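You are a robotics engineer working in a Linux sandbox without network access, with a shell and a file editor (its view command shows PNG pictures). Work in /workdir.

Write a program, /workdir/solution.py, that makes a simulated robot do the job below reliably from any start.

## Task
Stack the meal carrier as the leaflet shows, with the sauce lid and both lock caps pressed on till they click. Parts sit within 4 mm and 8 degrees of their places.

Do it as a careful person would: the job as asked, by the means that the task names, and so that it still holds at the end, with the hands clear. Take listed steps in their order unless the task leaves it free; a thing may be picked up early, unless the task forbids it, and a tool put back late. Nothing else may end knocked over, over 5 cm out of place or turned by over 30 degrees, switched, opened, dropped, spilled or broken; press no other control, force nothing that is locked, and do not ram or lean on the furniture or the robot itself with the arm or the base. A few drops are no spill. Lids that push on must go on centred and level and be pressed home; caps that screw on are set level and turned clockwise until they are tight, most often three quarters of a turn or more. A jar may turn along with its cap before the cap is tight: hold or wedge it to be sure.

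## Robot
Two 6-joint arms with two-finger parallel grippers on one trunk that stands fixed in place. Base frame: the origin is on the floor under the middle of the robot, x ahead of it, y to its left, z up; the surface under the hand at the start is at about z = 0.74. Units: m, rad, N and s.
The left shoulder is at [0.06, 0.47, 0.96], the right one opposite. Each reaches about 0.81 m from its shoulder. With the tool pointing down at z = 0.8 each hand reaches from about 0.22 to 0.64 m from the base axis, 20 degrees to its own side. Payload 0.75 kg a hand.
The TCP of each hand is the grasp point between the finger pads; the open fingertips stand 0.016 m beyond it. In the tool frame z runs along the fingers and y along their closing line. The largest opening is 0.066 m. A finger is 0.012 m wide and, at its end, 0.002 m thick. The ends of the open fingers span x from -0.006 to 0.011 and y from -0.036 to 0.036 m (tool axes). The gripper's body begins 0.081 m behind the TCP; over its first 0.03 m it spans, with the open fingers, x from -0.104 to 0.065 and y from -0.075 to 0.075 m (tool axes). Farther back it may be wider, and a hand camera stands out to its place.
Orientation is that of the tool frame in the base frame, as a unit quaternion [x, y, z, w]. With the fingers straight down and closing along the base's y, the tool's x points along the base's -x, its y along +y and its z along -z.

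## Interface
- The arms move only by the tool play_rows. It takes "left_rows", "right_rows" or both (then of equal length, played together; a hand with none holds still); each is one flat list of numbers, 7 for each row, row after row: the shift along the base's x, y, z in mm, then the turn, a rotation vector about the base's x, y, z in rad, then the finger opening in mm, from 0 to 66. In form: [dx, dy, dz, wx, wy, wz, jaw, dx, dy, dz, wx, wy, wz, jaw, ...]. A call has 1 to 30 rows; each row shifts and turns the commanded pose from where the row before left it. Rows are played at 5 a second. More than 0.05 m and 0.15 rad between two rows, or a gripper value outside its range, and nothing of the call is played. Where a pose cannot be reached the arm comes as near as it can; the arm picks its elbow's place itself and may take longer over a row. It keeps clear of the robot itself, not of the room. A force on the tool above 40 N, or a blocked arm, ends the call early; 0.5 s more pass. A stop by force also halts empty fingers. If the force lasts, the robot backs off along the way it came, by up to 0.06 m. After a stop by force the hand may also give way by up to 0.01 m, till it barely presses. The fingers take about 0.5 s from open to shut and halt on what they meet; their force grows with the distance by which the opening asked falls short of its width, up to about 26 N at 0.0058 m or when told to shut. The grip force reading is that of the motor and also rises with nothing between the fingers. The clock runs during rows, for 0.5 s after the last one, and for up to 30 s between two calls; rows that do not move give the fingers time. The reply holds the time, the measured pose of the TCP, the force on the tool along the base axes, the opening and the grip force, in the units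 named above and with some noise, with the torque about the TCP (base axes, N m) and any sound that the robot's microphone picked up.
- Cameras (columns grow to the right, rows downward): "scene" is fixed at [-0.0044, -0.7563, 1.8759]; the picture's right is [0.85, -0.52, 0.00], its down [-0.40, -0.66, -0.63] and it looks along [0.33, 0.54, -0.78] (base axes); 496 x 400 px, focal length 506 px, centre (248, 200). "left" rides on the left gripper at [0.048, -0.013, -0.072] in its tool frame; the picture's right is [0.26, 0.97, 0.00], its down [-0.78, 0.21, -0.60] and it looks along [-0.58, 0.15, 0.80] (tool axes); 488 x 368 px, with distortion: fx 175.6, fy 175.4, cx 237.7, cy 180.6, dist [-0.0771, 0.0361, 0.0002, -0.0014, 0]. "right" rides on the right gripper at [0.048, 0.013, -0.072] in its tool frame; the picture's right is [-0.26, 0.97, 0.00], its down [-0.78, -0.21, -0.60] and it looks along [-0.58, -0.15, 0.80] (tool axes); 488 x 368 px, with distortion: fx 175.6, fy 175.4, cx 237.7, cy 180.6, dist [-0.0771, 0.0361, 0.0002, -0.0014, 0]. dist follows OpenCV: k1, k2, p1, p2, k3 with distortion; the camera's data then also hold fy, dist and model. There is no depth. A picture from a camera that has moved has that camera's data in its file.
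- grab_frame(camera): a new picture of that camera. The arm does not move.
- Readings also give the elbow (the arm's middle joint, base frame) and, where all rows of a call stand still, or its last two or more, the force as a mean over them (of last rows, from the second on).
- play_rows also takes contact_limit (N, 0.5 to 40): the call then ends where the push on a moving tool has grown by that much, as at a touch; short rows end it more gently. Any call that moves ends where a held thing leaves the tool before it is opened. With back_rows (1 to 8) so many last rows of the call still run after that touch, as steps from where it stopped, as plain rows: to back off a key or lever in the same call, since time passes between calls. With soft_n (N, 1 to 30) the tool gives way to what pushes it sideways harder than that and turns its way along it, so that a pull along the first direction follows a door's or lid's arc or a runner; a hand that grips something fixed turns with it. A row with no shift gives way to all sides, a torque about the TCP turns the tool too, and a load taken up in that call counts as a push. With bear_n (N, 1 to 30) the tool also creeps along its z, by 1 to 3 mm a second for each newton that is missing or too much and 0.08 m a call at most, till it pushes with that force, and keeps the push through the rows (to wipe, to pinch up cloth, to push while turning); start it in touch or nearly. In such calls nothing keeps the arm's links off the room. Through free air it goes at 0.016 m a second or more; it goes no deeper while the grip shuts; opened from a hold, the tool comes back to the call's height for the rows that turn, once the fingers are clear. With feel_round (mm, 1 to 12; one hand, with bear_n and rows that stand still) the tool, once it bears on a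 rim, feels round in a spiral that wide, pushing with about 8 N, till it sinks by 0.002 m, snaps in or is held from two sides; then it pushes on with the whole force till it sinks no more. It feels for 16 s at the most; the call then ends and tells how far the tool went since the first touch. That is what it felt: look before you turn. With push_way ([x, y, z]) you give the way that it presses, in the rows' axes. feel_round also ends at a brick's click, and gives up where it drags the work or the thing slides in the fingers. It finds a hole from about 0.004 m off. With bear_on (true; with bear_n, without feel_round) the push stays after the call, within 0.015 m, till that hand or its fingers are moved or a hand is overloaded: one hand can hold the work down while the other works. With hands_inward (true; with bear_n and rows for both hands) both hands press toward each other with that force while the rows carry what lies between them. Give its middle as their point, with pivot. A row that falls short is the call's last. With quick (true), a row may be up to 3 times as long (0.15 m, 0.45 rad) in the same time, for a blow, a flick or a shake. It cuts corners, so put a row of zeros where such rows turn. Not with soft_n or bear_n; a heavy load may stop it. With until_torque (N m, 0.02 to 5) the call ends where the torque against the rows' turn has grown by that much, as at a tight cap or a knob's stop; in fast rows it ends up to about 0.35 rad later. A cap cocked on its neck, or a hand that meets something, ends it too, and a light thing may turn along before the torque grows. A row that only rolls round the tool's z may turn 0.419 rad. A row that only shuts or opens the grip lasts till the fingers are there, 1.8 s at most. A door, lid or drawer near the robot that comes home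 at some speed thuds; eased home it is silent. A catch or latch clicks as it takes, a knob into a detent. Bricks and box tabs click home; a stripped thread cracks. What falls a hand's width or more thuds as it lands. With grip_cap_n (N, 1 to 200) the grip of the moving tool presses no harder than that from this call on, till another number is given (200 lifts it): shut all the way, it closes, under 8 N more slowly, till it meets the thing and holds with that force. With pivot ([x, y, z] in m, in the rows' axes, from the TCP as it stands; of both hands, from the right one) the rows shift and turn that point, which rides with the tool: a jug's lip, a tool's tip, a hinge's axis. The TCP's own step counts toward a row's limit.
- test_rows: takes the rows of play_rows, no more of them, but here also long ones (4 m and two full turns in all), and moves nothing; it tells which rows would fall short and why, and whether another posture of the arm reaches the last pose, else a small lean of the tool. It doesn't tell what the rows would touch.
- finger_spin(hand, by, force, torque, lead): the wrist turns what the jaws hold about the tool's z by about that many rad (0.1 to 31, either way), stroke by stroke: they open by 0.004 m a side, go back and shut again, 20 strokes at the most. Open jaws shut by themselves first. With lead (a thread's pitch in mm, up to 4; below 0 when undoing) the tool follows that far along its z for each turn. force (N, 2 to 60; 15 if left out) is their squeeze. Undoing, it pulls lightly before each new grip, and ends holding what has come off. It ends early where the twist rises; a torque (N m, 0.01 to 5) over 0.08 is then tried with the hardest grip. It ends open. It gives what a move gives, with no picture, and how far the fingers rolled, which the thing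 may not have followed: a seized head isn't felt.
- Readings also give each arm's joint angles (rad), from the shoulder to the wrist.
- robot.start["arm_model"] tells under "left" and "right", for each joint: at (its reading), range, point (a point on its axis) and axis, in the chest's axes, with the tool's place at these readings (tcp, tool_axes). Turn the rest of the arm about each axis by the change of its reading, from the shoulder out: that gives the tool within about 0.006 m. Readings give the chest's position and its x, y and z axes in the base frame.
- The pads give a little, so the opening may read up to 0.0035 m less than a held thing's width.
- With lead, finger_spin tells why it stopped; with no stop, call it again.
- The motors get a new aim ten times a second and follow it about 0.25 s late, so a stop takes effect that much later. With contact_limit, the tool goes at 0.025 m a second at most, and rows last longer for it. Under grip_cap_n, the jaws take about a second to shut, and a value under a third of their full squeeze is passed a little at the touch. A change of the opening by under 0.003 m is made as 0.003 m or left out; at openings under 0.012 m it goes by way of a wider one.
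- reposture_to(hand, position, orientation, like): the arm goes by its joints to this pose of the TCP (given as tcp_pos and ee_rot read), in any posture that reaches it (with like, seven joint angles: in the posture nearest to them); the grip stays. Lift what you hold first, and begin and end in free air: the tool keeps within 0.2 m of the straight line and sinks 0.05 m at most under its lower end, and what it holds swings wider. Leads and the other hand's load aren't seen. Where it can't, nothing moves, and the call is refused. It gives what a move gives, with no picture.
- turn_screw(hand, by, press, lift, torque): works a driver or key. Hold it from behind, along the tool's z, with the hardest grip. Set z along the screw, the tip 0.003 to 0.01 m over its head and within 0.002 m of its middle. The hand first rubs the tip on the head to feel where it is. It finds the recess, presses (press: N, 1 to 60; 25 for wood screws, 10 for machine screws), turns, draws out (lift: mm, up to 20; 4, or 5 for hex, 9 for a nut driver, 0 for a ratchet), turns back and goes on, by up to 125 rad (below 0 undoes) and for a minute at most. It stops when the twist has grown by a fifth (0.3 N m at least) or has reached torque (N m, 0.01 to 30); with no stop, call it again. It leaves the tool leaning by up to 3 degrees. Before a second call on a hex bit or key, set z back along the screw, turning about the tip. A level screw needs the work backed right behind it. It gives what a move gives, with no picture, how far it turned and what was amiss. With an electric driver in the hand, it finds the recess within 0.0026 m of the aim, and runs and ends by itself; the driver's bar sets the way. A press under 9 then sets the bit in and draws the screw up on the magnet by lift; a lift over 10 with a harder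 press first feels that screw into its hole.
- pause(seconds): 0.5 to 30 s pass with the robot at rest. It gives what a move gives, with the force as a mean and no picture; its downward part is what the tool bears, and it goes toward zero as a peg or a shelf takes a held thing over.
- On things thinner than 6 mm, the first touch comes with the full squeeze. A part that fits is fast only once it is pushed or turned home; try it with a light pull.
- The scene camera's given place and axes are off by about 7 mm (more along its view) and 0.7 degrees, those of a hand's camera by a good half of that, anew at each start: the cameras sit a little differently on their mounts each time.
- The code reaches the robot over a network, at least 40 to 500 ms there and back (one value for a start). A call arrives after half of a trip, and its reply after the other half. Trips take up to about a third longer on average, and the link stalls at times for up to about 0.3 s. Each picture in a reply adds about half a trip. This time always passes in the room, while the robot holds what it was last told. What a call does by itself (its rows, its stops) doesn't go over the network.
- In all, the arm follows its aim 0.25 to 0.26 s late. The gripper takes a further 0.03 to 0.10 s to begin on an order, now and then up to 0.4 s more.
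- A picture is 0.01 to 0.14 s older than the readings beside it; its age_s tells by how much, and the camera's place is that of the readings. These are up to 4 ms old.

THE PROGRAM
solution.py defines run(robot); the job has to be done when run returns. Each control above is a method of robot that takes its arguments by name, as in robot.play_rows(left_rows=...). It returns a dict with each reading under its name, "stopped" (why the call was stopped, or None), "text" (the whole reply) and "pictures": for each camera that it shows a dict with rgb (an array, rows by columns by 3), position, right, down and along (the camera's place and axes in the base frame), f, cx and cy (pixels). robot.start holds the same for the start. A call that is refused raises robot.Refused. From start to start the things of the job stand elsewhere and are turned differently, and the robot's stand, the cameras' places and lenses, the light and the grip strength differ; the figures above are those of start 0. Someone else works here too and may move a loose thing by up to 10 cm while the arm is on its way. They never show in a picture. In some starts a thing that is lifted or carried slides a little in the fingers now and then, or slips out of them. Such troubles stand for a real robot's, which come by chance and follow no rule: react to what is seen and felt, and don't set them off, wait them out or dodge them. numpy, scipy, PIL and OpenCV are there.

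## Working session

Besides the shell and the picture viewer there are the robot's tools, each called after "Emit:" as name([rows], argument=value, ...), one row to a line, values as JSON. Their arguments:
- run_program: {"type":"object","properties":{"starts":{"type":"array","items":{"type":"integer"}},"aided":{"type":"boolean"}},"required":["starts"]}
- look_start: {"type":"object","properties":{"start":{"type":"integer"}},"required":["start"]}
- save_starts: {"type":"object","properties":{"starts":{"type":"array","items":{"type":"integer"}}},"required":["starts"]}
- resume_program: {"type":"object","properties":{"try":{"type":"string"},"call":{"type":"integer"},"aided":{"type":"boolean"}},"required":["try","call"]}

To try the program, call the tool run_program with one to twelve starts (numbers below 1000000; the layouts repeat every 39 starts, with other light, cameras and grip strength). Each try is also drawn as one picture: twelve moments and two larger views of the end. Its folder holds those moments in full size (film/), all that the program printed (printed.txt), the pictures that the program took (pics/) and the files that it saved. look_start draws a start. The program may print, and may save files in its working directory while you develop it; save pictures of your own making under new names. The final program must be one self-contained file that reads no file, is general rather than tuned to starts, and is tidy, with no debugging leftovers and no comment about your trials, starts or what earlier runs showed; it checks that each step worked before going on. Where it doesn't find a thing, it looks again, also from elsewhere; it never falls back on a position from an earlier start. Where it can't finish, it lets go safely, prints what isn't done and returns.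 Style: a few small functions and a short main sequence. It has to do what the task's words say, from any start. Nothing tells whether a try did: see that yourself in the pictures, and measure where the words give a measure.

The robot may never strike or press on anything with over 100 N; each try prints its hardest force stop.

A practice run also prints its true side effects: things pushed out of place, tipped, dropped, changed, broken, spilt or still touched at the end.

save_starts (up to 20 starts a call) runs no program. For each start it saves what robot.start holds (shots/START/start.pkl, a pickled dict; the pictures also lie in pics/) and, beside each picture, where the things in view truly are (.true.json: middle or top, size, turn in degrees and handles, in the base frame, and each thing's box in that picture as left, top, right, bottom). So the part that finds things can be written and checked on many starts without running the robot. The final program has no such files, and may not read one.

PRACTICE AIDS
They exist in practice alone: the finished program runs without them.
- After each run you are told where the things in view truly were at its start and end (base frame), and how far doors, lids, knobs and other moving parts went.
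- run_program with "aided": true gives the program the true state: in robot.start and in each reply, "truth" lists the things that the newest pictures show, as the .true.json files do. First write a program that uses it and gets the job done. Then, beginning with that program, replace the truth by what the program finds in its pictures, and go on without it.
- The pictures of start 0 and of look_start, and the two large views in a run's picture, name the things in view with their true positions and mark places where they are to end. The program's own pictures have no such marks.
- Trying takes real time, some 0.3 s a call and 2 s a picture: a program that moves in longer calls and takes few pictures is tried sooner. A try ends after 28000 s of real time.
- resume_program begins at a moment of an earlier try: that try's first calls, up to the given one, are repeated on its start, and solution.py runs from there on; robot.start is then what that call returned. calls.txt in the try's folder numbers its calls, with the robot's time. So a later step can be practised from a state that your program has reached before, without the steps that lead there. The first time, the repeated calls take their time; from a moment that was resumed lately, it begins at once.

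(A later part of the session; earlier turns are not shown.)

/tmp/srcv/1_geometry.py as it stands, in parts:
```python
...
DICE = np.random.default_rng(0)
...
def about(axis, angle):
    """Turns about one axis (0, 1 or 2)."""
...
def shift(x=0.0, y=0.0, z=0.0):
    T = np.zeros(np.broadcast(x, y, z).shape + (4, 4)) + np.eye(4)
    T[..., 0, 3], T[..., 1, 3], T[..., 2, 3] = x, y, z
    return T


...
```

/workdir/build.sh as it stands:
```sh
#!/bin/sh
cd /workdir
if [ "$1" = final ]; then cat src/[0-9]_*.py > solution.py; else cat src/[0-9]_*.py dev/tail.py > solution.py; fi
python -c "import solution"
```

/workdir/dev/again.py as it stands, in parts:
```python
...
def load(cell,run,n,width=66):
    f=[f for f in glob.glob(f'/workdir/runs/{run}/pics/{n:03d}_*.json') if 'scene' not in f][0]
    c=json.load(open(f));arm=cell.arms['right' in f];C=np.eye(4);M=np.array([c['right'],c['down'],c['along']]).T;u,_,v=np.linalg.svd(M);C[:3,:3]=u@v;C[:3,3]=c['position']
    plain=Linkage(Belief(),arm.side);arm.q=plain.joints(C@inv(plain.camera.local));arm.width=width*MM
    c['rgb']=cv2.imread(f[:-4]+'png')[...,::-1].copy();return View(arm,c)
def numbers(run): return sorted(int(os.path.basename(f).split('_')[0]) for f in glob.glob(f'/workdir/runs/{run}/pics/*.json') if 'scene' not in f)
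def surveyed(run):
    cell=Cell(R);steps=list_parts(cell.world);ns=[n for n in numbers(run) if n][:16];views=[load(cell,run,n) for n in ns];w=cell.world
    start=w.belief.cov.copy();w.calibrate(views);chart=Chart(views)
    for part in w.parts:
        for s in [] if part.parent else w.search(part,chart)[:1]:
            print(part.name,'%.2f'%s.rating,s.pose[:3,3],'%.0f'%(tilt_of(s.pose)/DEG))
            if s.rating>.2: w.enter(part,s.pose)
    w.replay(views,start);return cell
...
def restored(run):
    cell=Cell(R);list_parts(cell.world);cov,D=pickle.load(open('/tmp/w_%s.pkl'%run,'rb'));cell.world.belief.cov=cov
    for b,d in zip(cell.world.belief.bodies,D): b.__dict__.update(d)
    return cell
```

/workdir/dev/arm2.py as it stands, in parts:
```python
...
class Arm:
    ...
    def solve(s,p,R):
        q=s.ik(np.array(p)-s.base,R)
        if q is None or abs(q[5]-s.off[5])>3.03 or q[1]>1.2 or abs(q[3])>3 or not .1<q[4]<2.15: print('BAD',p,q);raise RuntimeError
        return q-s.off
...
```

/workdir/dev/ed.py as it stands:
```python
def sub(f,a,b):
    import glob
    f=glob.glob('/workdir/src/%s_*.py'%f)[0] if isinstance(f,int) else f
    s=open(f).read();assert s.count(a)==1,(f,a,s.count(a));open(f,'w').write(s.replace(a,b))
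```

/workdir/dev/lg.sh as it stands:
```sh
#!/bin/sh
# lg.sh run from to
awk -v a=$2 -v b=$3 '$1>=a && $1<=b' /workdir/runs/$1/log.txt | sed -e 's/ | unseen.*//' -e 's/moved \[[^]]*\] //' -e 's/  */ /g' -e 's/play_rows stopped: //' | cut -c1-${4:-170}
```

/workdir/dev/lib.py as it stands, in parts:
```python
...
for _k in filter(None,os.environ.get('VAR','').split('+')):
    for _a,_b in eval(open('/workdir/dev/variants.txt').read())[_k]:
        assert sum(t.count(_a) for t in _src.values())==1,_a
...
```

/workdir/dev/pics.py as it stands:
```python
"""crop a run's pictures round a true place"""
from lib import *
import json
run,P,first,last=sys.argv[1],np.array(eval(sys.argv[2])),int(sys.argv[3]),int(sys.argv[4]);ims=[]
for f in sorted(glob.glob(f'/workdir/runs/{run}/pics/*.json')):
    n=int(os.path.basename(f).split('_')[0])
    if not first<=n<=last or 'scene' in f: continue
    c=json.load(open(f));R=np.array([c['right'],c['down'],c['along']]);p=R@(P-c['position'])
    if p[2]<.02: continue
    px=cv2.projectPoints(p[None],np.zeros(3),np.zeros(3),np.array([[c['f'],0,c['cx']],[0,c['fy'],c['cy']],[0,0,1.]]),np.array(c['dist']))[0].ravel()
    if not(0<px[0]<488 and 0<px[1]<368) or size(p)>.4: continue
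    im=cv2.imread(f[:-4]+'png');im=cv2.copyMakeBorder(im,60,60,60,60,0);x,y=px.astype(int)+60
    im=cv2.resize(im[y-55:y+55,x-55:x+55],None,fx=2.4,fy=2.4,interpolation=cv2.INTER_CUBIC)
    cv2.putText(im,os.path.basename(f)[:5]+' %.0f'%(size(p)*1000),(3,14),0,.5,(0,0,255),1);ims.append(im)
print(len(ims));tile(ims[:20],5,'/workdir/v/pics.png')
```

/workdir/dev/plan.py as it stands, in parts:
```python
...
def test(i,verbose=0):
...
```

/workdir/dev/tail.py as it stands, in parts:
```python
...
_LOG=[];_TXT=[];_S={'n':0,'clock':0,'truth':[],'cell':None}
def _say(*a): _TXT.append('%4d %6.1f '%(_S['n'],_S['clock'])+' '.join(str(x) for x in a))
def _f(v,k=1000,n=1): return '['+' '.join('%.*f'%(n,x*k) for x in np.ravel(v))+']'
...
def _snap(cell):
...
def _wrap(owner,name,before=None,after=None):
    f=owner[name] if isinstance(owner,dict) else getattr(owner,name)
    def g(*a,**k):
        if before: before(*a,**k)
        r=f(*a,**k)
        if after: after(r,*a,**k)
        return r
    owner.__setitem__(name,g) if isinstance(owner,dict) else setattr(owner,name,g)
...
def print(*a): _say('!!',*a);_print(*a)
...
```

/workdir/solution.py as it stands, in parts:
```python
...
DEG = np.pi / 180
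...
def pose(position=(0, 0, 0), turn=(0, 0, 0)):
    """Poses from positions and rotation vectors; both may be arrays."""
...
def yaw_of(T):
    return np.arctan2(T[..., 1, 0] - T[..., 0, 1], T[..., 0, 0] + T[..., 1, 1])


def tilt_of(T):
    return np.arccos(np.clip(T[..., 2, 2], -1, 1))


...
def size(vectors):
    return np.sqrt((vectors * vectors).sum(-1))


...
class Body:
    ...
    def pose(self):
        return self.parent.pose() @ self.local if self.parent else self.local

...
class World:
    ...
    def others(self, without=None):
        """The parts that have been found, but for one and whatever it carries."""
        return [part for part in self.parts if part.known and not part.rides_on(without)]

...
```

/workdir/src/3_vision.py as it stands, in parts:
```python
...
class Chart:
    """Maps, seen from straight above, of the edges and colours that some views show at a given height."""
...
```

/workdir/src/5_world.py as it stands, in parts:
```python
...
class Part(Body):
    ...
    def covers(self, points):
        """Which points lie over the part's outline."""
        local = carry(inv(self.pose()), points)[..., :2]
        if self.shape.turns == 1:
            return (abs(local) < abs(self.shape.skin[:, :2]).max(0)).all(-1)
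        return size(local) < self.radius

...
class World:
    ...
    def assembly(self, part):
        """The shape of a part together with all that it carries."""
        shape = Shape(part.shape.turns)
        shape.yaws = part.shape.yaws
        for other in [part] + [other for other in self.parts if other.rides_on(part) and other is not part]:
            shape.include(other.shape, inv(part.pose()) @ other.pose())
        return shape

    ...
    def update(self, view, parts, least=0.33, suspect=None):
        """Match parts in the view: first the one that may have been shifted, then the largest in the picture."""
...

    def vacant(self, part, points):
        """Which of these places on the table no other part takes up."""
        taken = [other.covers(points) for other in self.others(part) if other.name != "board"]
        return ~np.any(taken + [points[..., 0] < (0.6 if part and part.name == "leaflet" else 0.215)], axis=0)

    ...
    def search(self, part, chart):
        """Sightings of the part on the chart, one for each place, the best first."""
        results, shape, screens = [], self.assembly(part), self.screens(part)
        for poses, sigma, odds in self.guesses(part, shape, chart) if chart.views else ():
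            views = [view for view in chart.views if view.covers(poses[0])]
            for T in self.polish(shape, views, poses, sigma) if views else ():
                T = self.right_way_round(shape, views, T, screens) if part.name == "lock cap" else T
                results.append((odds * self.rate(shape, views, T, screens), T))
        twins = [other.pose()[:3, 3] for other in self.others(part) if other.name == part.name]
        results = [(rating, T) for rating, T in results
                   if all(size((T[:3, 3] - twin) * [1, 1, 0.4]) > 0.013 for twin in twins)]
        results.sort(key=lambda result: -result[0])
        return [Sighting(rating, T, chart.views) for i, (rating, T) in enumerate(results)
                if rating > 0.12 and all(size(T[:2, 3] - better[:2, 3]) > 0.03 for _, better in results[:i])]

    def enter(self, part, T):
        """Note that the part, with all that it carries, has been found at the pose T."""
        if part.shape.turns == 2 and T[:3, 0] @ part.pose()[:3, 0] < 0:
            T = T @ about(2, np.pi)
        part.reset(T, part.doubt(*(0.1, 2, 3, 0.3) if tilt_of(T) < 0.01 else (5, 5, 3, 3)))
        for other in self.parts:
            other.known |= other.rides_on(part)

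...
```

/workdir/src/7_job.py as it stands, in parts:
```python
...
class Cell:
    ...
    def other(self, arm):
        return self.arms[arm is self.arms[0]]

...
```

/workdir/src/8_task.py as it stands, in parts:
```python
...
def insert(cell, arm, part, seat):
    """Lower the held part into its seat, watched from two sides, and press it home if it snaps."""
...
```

```bash
cd /workdir && cat > dev/short_tail.py <<'E'

def _cut(r,w): del r[5:]
_wrap(globals(),'list_parts',after=_cut)
def _s0(w,p,chart):
    b=[q for q in w.parts if q.name=='board'][0]
    if p.name=='sauce tub': _say('   board',b.known,_f(b.pose()[:3,3],n=0),'y%.0f'%(yaw_of(b.pose())/DEG),'err',_f(_S['cell'].arms[1].error[:6],1/DEG),_f(_S['cell'].arms[1].error[6:9]),' | '.join('%s %s'%(q.name,_f(q.pose()[:3,3],n=0)) for q in w.others()));_LOG.append(('snap2',_S['n'],_snap(_S['cell'])))
_wrap(World,'search',_s0)
def _r1(r,w,shape,views,T,screens):
    if _S['n']>60 and size(T[:2,3]-[.39,-.44])<.03: _say('    rate %.2f'%r,_f(T[:3,3],n=0),'t%.0f'%(tilt_of(T)/DEG))
_wrap(World,'rate',after=_r1)
E
cat old/src_v11/[0-9]_*.py dev/tail.py dev/short_tail.py > solution.py && python -c "import solution"
```

```text
(no output)
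```

Emit:
run_program(starts=[395], aided=true)

```text
start 395: the program ran to its end; ended at 515 s after 311 calls; force stops 0; side effects: none; picture: runs/040_start395/film.png
truly, at the start (base frame, m): carrier frame middle [0.567, -0.061, 0.839], turned 93.0 degrees; blue carrier pot middle [0.324, 0.129, 0.767], turned -84.0 degrees; yellow carrier pot middle [0.565, 0.13, 0.767], turned -88.0 degrees; red carrier pot middle [0.326, 0.333, 0.767], turned 114.0 degrees; carrier lid middle [0.311, -0.228, 0.748], turned -83.0 degrees; carrier lid middle [0.5, -0.228, 0.748], turned -84.0 degrees; carrier lid middle [0.287, -0.435, 0.748], turned -89.0 degrees; pot divider middle [0.535, -0.41, 0.766], turned -90.0 degrees; sauce tub middle [0.391, -0.439, 0.759], turned -111.0 degrees; carrier handle middle [0.29, -0.065, 0.762], turned -72.0 degrees; sauce lid middle [0.622, -0.352, 0.745], turned 136.0 degrees; lock cap middle [0.391, 0.013, 0.75], turned 96.0 degrees; lock cap middle [0.591, -0.438, 0.75], turned -155.0 degrees; drying board middle [0.485, -0.41, 0.751], turned -90.0 degrees; white pizza box lid flap middle [0.4, -0.725, 0.741], turned to 0.0 degrees (shut 90.0, open 0.0); meal carrier leaflet middle [0.766, -0.062, 0.873], turned -94.0 degrees
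truly, at the end (base frame, m): carrier frame middle [0.317, 0.011, 0.839], turned 167.0 degrees; blue carrier pot middle [0.318, 0.011, 0.772], turned -13.0 degrees; yellow carrier pot middle [0.318, 0.01, 0.829], turned 167.0 degrees; red carrier pot middle [0.326, 0.333, 0.767], turned 114.0 degrees; carrier lid middle [0.319, 0.011, 0.794], turned -52.0 degrees; carrier lid middle [0.5, -0.228, 0.748], turned -84.0 degrees; carrier lid middle [0.287, -0.435, 0.748], turned -89.0 degrees; sauce tub middle [0.318, 0.01, 0.819], turned -100.0 degrees; carrier handle middle [0.366, 0.194, 0.762], turned 1.0 degrees; sauce lid middle [0.622, -0.352, 0.745], turned 136.0 degrees; lock cap middle [0.482, 0.251, 0.75], turned -163.0 degrees; lock cap middle [0.591, -0.438, 0.75], turned -155.0 degrees; drying board middle [0.487, -0.41, 0.751], turned -90.0 degrees; white pizza box lid flap middle [0.4, -0.725, 0.741], turned to 0.0 degrees (shut 90.0, open 0.0)
truly, parts that move: white pizza box lid flap turns from 90 (shut) to 0 (open) degrees: 0 at the start, 0 to 0 on the way, 0 at the end; white pizza box right lid wing turns from 90 (shut) to 0 (open) degrees: 0 at the start, 0 to 0 on the way, 0 at the end; white pizza box lid turns from 90 (shut) to 0 (open) degrees: 0 at the start, 0 to 0 on the way, 0 at the end
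```

```bash
cd /workdir; dev/lg.sh 040_start395 0 38 420 | grep -v "^ *38.*search lid"; n=$(grep -m1 "STACK sauce tub" runs/040_start395/log.txt | awk '{print $1}'); dev/lg.sh 040_start395 $n $((n+28)) 330; grep "look.*divider" runs/040_start395/log.txt | head -3 | cut -c1-170
```

```text
 38 53.6 search leaflet 0.46 [768 -68 740] t0 0.20 [763 -151 740] t0
 38 53.6 search blue pot 0.40 [323 130 740] t0
 38 53.6 search yellow pot 0.48 [567 131 740] t0
 38 53.6 search red pot 0.40 [326 337 740] t0
 38 53.6 search frame 0.47 [567 -63 740] t0 0.15 [610 -186 740] t0
 38 53.6 search board 0.49 [484 -415 740] t0 0.17 [522 -414 740] t0
 38 53.6 search handle 0.45 [288 -66 740] t0
 38 53.6 board True [484 -415 740] y-90 err [-0.2 -0.2 -0.4 0.7 3.0 -3.5] [5.7 -5.7 1.0] leaflet [768 -68 740] | blue pot [323 130 740] | yellow pot [567 131 740] | red pot [326 337 740] | lid [309 -232 740] | lid [283 -440 740] | lid [500 -231 740] | frame [567 -63 740] | board [484 -415 740] | divider [534 -415 749] | handle [288 -66 740]
 38 53.6 search sauce tub 0.41 [391 -444 748] t17
 38 53.6 search sauce lid 0.63 [622 -357 740] t0 0.39 [388 -445 749] t0
 38 53.6 search lock cap 0.45 [590 -443 740] t0 0.40 [390 13 740] t0
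 38 53.6 search lock cap 0.40 [390 13 740] t0
 38 53.6 survey leaflet [767 -65 740] | blue pot [323 128 740] | yellow pot [567 128 740] | red pot [327 335 740] | lid [309 -231 740] | lid [284 -439 740] | lid [499 -231 740] | frame [567 -64 740] | board [483 -414 740] | divider [533 -414 749] | handle [288 -67 740] | sauce tub [391 -443 748] | sauce lid [621 -356 740] | lock cap [590 -442 740] | lock cap [390 13 740]
 38 53.6 STACK blue pot
 38 53.6 aside blue pot
 38 53.6 pick blue pot left tilt 0
 249 407.2 look r q0.55 w226 yellow pot err[-1.3 -1.3 0.7] y-0.3 t0/0 true[318 11] foot802 | q0.52 frame err[-0.8 -0.8 -0.1] y-0.2 t0/0 true[317 11] foot740
 249 407.2 STACK sauce tub
 249 407.2 find sauce tub
 254 419.3 board True [482 -414 740] y-90 err [-0.4 0.2 -0.1 0.7 2.5 -3.5] [4.6 -4.2 4.5] leaflet [766 -66 740] | blue pot [317 10 745] | yellow pot [317 10 802] | red pot [327 335 740] | lid [317 10 786] | lid [282 -438 740] | lid [498 -231 740] | frame [316 10 740] | board [482 -414 740] | divider [317 10 748] | handle [366 19
 254 419.3 rate 0.24 [385 -439 740] t0
 254 419.3 rate 0.25 [385 -439 740] t0
 254 419.3 rate 0.25 [385 -439 740] t0
 254 419.3 rate 0.24 [385 -447 749] t0
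 254 419.3 rate 0.24 [385 -447 749] t0
 254 419.3 rate 0.23 [385 -447 749] t0
 254 419.3 rate 0.51 [394 -441 744] t21
 254 419.3 rate 0.49 [392 -442 744] t16
 254 419.3 rate 0.48 [393 -444 746] t19
 254 419.3 search sauce tub 0.44 [394 -441 744] t21
 254 419.3 aside sauce tub
 254 419.3 pick sauce tub right tilt 6
 256 428.3 look r q0.77 w95 sauce tub err[-4.1 -4.1 -0.9] y0.0 t19/18 true[392 -439] foot738
 258 431.1 look r q0.87 w80 sauce tub err[-4.2 -4.1 -0.6] y0.0 t19/18 true[392 -439] foot738
 260 433.4 look r q0.84 w80 sauce tub err[-4.1 -4.1 -0.4] y0.0 t19/18 true[392 -439] foot738
 260 433.4 home [0.1 0.3 -1.1] [0.0 -0.1 0.1]
 261 435.2 width 38.7
 263 436.9 look r q0.74 w57 sauce tub err[-3.1 -4.0 -0.1] y0.0 t19/18 true[392 -439] foot778
 265 439.2 look r q0.75 w56 sauce tub err[-2.5 -3.2 -0.2] y0.0 t1/2 true[349 -236] foot778
 267 443.9 press 1 [-0.1 0.8 -0.7] [0.2 0.0 -0.1]
 267 443.9 release
 270 447.2 look r q0.73 w97 sauce tub err[-3.2 -2.6 0.0] y0.0 t0/0 true[348 -237] foot740
 270 447.2 find sauce tub
 274 455.5 board True [482 -414 740] y-90 err [-0.4 0.3 -0.1 0.7 2.5 -3.5] [4.3 -3.9 4.4] leaflet [766 -66 740] | blue pot [317 10 745] | yellow pot [317 10 802] | red pot [327 335 740] | lid [317 10 786] | lid [282 -439 740] | lid [498 -231 740] | frame [316 10 740] | board [482 -414 740] | divider [317 10 748] | handle [366 19
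 274 455.5 search sauce tub 0.58 [344 -238 740] t0
 274 455.5 pick sauce tub right tilt 0
 276 463.3 look r q0.75 w103 sauce tub err[-3.3 -2.5 -0.1] y0.0 t0/0 true[348 -237] foot740
 151  263.2   look r q0.48 w63 moved [-0.7 -0.0 0.0] divider err[-2.8 -3.9 -0.0] y-0.8 t0/0 true[535 -410] foot749 | unseen blue pot err[-1.5 -0.1 0.4] y-0.3 t0/0 true[31
 153  266.1   look r q0.57 w65 moved [0.0 -0.3 0.0] divider err[-2.8 -4.3 -0.0] y-0.7 t0/0 true[535 -410] foot749 | unseen blue pot err[-1.5 -0.1 0.4] y-0.3 t0/0 true[318
 155  268.4   look r q0.65 w65 moved [-0.0 0.0 -0.0] divider err[-2.8 -4.2 -0.0] y-0.6 t0/0 true[535 -410] foot749 | unseen blue pot err[-1.5 -0.1 0.4] y-0.3 t0/0 true[31
```

```bash
cd /workdir && cat > dev/again5.py <<'E'
from again import *
run='039_start395';cell=restored(run);w=cell.world;P={p.name:p for p in w.parts};tub=P['sauce tub']
def ray(n):
    v=load(cell,run,n);T=v.arm.pose();return v.pose[:3,3],(T@about(1,-9*DEG))[:3,2]
def meet(ns):
    A=0;b=0
    for n in ns:
        o,d=ray(n);M=np.eye(3)-np.outer(d,d);A=A+M;b=b+M@o
    return (np.linalg.solve(A+1e-9*np.eye(3),b)*1000).round()
for ns in([302,304],[326,329],[355,357],[383,385],[349,352],[379,381],[406,408]): print(ns,meet(ns))
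o,d=ray(290);print(290,((o+d*.167)*1000).round())
P['divider'].known=False
for seed in range(int(sys.argv[1]),int(sys.argv[1])+4):
    cell=restored(run);w=cell.world;P={p.name:p for p in w.parts};tub=P['sauce tub'];P['divider'].known=False
    DICE.bit_generator.state=np.random.default_rng(seed).bit_generator.state
    views=[]
    for n in(290,292):
        views.append(load(cell,run,n));w.update(views[-1],w.others(tub))
    T=tub.pose();S=w.search(tub,Chart(views,T[:2,3]-.19,T[:2,3]+.19))
    print(seed,*['| %.2f %s z%s'%(s.rating,(s.pose[:3,3]*1000).round(),s.pose[:3,2].round(2)) for s in S[:3]],flush=True)
E
(SRC=/workdir/old/src_v11 python dev/again5.py 0 > /tmp/a.txt 2>&1 & SRC=/workdir/old/src_v11 python dev/again5.py 4 > /tmp/b.txt 2>&1; wait); cat /tmp/a.txt; tail -4 /tmp/b.txt; python dev/pics.py 039_start395 "(.62,-.352,.745)" 350 410 >/dev/null
```

```text
[302, 304] [ 382. -451.  751.]
[326, 329] [ 387. -456.  752.]
[355, 357] [ 388. -455.  752.]
[383, 385] [ 388. -454.  758.]
[349, 352] [345.  44. 816.]
[379, 381] [356. -26. 815.]
[406, 408] [ 714.  963. -121.]
290 [ 392. -437.  764.]
0 | 0.50 [ 394. -447.  743.] z[-0.31 -0.02  0.95]
1 | 0.47 [ 393. -445.  743.] z[-0.32 -0.05  0.95]
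2 | 0.50 [ 392. -444.  746.] z[-0.32 -0.02  0.95]
3 | 0.47 [ 393. -446.  744.] z[-0.31 -0.04  0.95]
4 | 0.46 [ 394. -444.  746.] z[-0.34 -0.06  0.94]
5 | 0.50 [ 393. -445.  745.] z[-0.3  -0.01  0.96]
6 | 0.46 [ 392. -445.  746.] z[-0.28  0.01  0.96]
7 | 0.50 [ 392. -445.  746.] z[-0.31 -0.02  0.95]
```

```bash
cd /workdir && cat > dev/again6.py <<'E'
from again import *
run='039_start395';cell=restored(run);w=cell.world;P={p.name:p for p in w.parts};tub=P['sauce tub'];lid=P['sauce lid']
def show(tag,S): print(tag,*['| %.2f %s t%.0f'%(s.rating,(s.pose[:3,3]*1000).round(),tilt_of(s.pose)/DEG) for s in S[:3]],flush=True)
def ex(ns,whole=False):
    views=[load(cell,run,n) for n in ns];T=tub.pose()
    S=w.search(tub,Chart(views) if whole else Chart(views,T[:2,3]-.19,T[:2,3]+.19));show(ns,S)
if sys.argv[1]=='a':
    lid.local=shift(.387,-.444,.749);P['divider'].known=False
    ex([290,292]);ex([302,304]);ex([326,329]);ex([307,309,311,313],1);ex([331,333,335,338],1)
else:
    views=[load(cell,run,n) for n in [n for n in numbers(run) if n][:16]];chart=Chart(views)
    caps=w.parts[-2:]
    for k in range(6):
        for p in [tub,lid]+caps: p.known=False
        for p in [tub,lid]:
            S=w.search(p,chart);show(p.name,S);w.enter(p,S[0].pose)
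E
(SRC=/workdir/old/src_v11 python dev/again6.py a > /tmp/a.txt 2>&1 & SRC=/workdir/old/src_v11 timeout 80 python dev/again6.py b > /tmp/b.txt 2>&1; wait); cat /tmp/a.txt /tmp/b.txt
```

```text
[290, 292] | 0.39 [ 389. -469.  744.] t46
[302, 304]
[326, 329]
[307, 309, 311, 313]
[331, 333, 335, 338]
sauce tub | 0.34 [ 391. -445.  749.] t13
sauce lid | 0.60 [ 622. -358.  740.] t0 | 0.36 [ 389. -445.  749.] t0
sauce tub | 0.34 [ 385. -444.  749.] t0
sauce lid | 0.60 [ 623. -358.  740.] t0
sauce tub | 0.34 [ 385. -444.  749.] t0
sauce lid | 0.60 [ 622. -358.  740.] t0
sauce tub | 0.34 [ 385. -444.  749.] t0
sauce lid | 0.60 [ 623. -358.  740.] t0
sauce tub | 0.37 [ 390. -443.  747.] t13
sauce lid | 0.59 [ 622. -358.  740.] t0 | 0.37 [ 389. -445.  749.] t0
sauce tub | 0.35 [ 390. -445.  748.] t11
sauce lid | 0.60 [ 623. -358.  740.] t0 | 0.36 [ 389. -445.  749.] t0
```

```bash
cd /workdir && grep -n "screens(" src/*.py | cut -c1-150; python - <<'E'
import sys;sys.path.insert(0,'/workdir/dev')
from ed import sub
sub(5,'''    def vacant(self, part, points):
        """Which of these places on the table no other part takes up."""
        taken = [other.covers(points) for other in self.others(part) if other.name != "board"]
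''','''    def settled(self, part):
        """The other parts that a search for this one may rely on; small ones can be mistaken for each other."""
        return [other for other in self.others(part) if not other.small or part and other.name == part.name]

    def vacant(self, part, points):
        """Which of these places on the table no other part takes up."""
        taken = [other.covers(points) for other in self.settled(part) if other.name != "board"]
''')
sub(5,'''        results, shape, screens = [], self.assembly(part), self.screens(part)
''','''        results, shape = [], self.assembly(part)
        screens = [(other.shape, other.pose()) for other in self.settled(part)]
''')
E
(python dev/again6.py a > /tmp/a.txt 2>&1 & timeout 60 python dev/again6.py b > /tmp/b.txt 2>&1; wait); cat /tmp/a.txt /tmp/b.txt; (python dev/again.py 039_start391 > /tmp/a.txt 2>&1 & python dev/again.py 039_start393 > /tmp/b.txt 2>&1; wait); grep "sauce\|cap" /tmp/a.txt | head -4; grep "sauce\|cap" /tmp/b.txt | head -4
```

```text
src/5_world.py:85:    def screens(self, without=None):
src/5_world.py:99:        edges, spots = view.visible(part.shape, T, self.screens() + view.screens)
src/5_world.py:120:            edges = view.visible(part.shape, part.pose(), self.screens() + view.screens)[0]
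src/5_world.py:211:        results, shape, screens = [], self.assembly(part), self.screens(part)
src/7_job.py:96:                q = vantage(arm, self.room(arm), points, self.world.screens(part), ranges, shun)
[290, 292] | 0.44 [ 395. -445.  748.] t20
[302, 304] | 0.18 [ 387. -440.  745.] t16
[326, 329] | 0.24 [ 392. -441.  748.] t20
[307, 309, 311, 313] | 0.40 [ 396. -446.  751.] t23 | 0.12 [323.  38. 740.] t0
[331, 333, 335, 338] | 0.34 [ 394. -442.  748.] t20
sauce tub | 0.34 [ 391. -445.  749.] t13
sauce lid | 0.60 [ 622. -358.  740.] t0
sauce tub | 0.34 [ 385. -444.  749.] t0
sauce lid | 0.60 [ 623. -358.  740.] t0
sauce tub | 0.38 [ 390. -444.  746.] t13
sauce lid | 0.59 [ 622. -358.  740.] t0
sauce tub | 0.38 [ 391. -445.  748.] t15
sauce lid | 0.60 [ 622. -358.  740.] t0
sauce tub | 0.34 [ 385. -444.  749.] t0
sauce lid | 0.59 [ 622. -358.  740.] t0
sauce tub | 0.35 [ 390. -444.  748.] t12
sauce lid | 0.60 [ 622. -358.  740.] t0
sauce tub 0.26 [ 0.5906 -0.4574  0.74  ] 0
sauce lid 0.70 [ 0.3795 -0.0201  0.74  ] 0
lock cap 0.36 [ 0.5603 -0.2777  0.749 ] 0
lock cap 0.29 [ 0.6809 -0.3454  0.74  ] 0
sauce tub 0.36 [ 0.4771 -0.1287  0.74  ] 0
sauce lid 0.65 [ 0.6148 -0.0715  0.74  ] 0
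lock cap 0.37 [ 0.4901 -0.3973  0.74  ] 0
lock cap 0.37 [ 0.5878 -0.3471  0.74  ] 0
```

```bash
cd /workdir && ./build.sh final && awk 'length>120' solution.py | wc -l; cp solution.py old/final_v12.py; free -m; cat /sys/fs/cgroup/memory.max /sys/fs/cgroup/memory.peak /sys/fs/cgroup/memory.events 2>/dev/null; python - <<'E' &
import sys,resource;sys.path.insert(0,'/workdir/dev')
from again import *
cell=surveyed('039_start396')
print('survey peak MB',resource.getrusage(0).ru_maxrss/1024)
E
python - <<'E'
import sys,resource;sys.path.insert(0,'/workdir/dev')
import plan
plan.test(5)
print('plan peak MB',resource.getrusage(0).ru_maxrss/1024)
E
wait
```

```text
0
               total        used        free      shared  buff/cache   available
Mem:            3984         374        3418          13         461        3610
Swap:              0           0           0
5 ( pot:l0 ) ( han:l15 ) ( cap:l15 ) fra:r45 pot:l12 div:r15 lid:r0 pot:l0 st:r0 sl:r0 lid:r0 pot:l0 lid:r15 han:l15 cap:l0 cap:r15 sim 660 pics 177 cpu 42
plan peak MB 115.74609375
leaflet 0.39 [ 0.8277 -0.0076  0.74  ] 0
blue pot 0.51 [0.4492 0.1646 0.74  ] 0
yellow pot 0.50 [0.6058 0.1797 0.74  ] 0
red pot 0.39 [0.4577 0.3673 0.74  ] 0
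lid 0.59 [ 0.3313 -0.3784  0.74  ] 0
lid 0.55 [ 0.3514 -0.223   0.74  ] 0
lid 0.47 [ 0.6385 -0.0381  0.74  ] 0
frame 0.54 [ 0.4955 -0.0532  0.74  ] 0
board 0.61 [ 0.6128 -0.3562  0.74  ] 0
handle 0.43 [0.3282 0.0442 0.74  ] 0
sauce tub 0.23 [ 0.5473 -0.4905  0.74  ] 0
sauce lid 0.66 [ 0.5865 -0.1907  0.74  ] 0
lock cap 0.41 [ 0.4606 -0.3773  0.74  ] 0
lock cap 0.40 [ 0.4815 -0.3165  0.74  ] 0
survey peak MB 316.66796875
```

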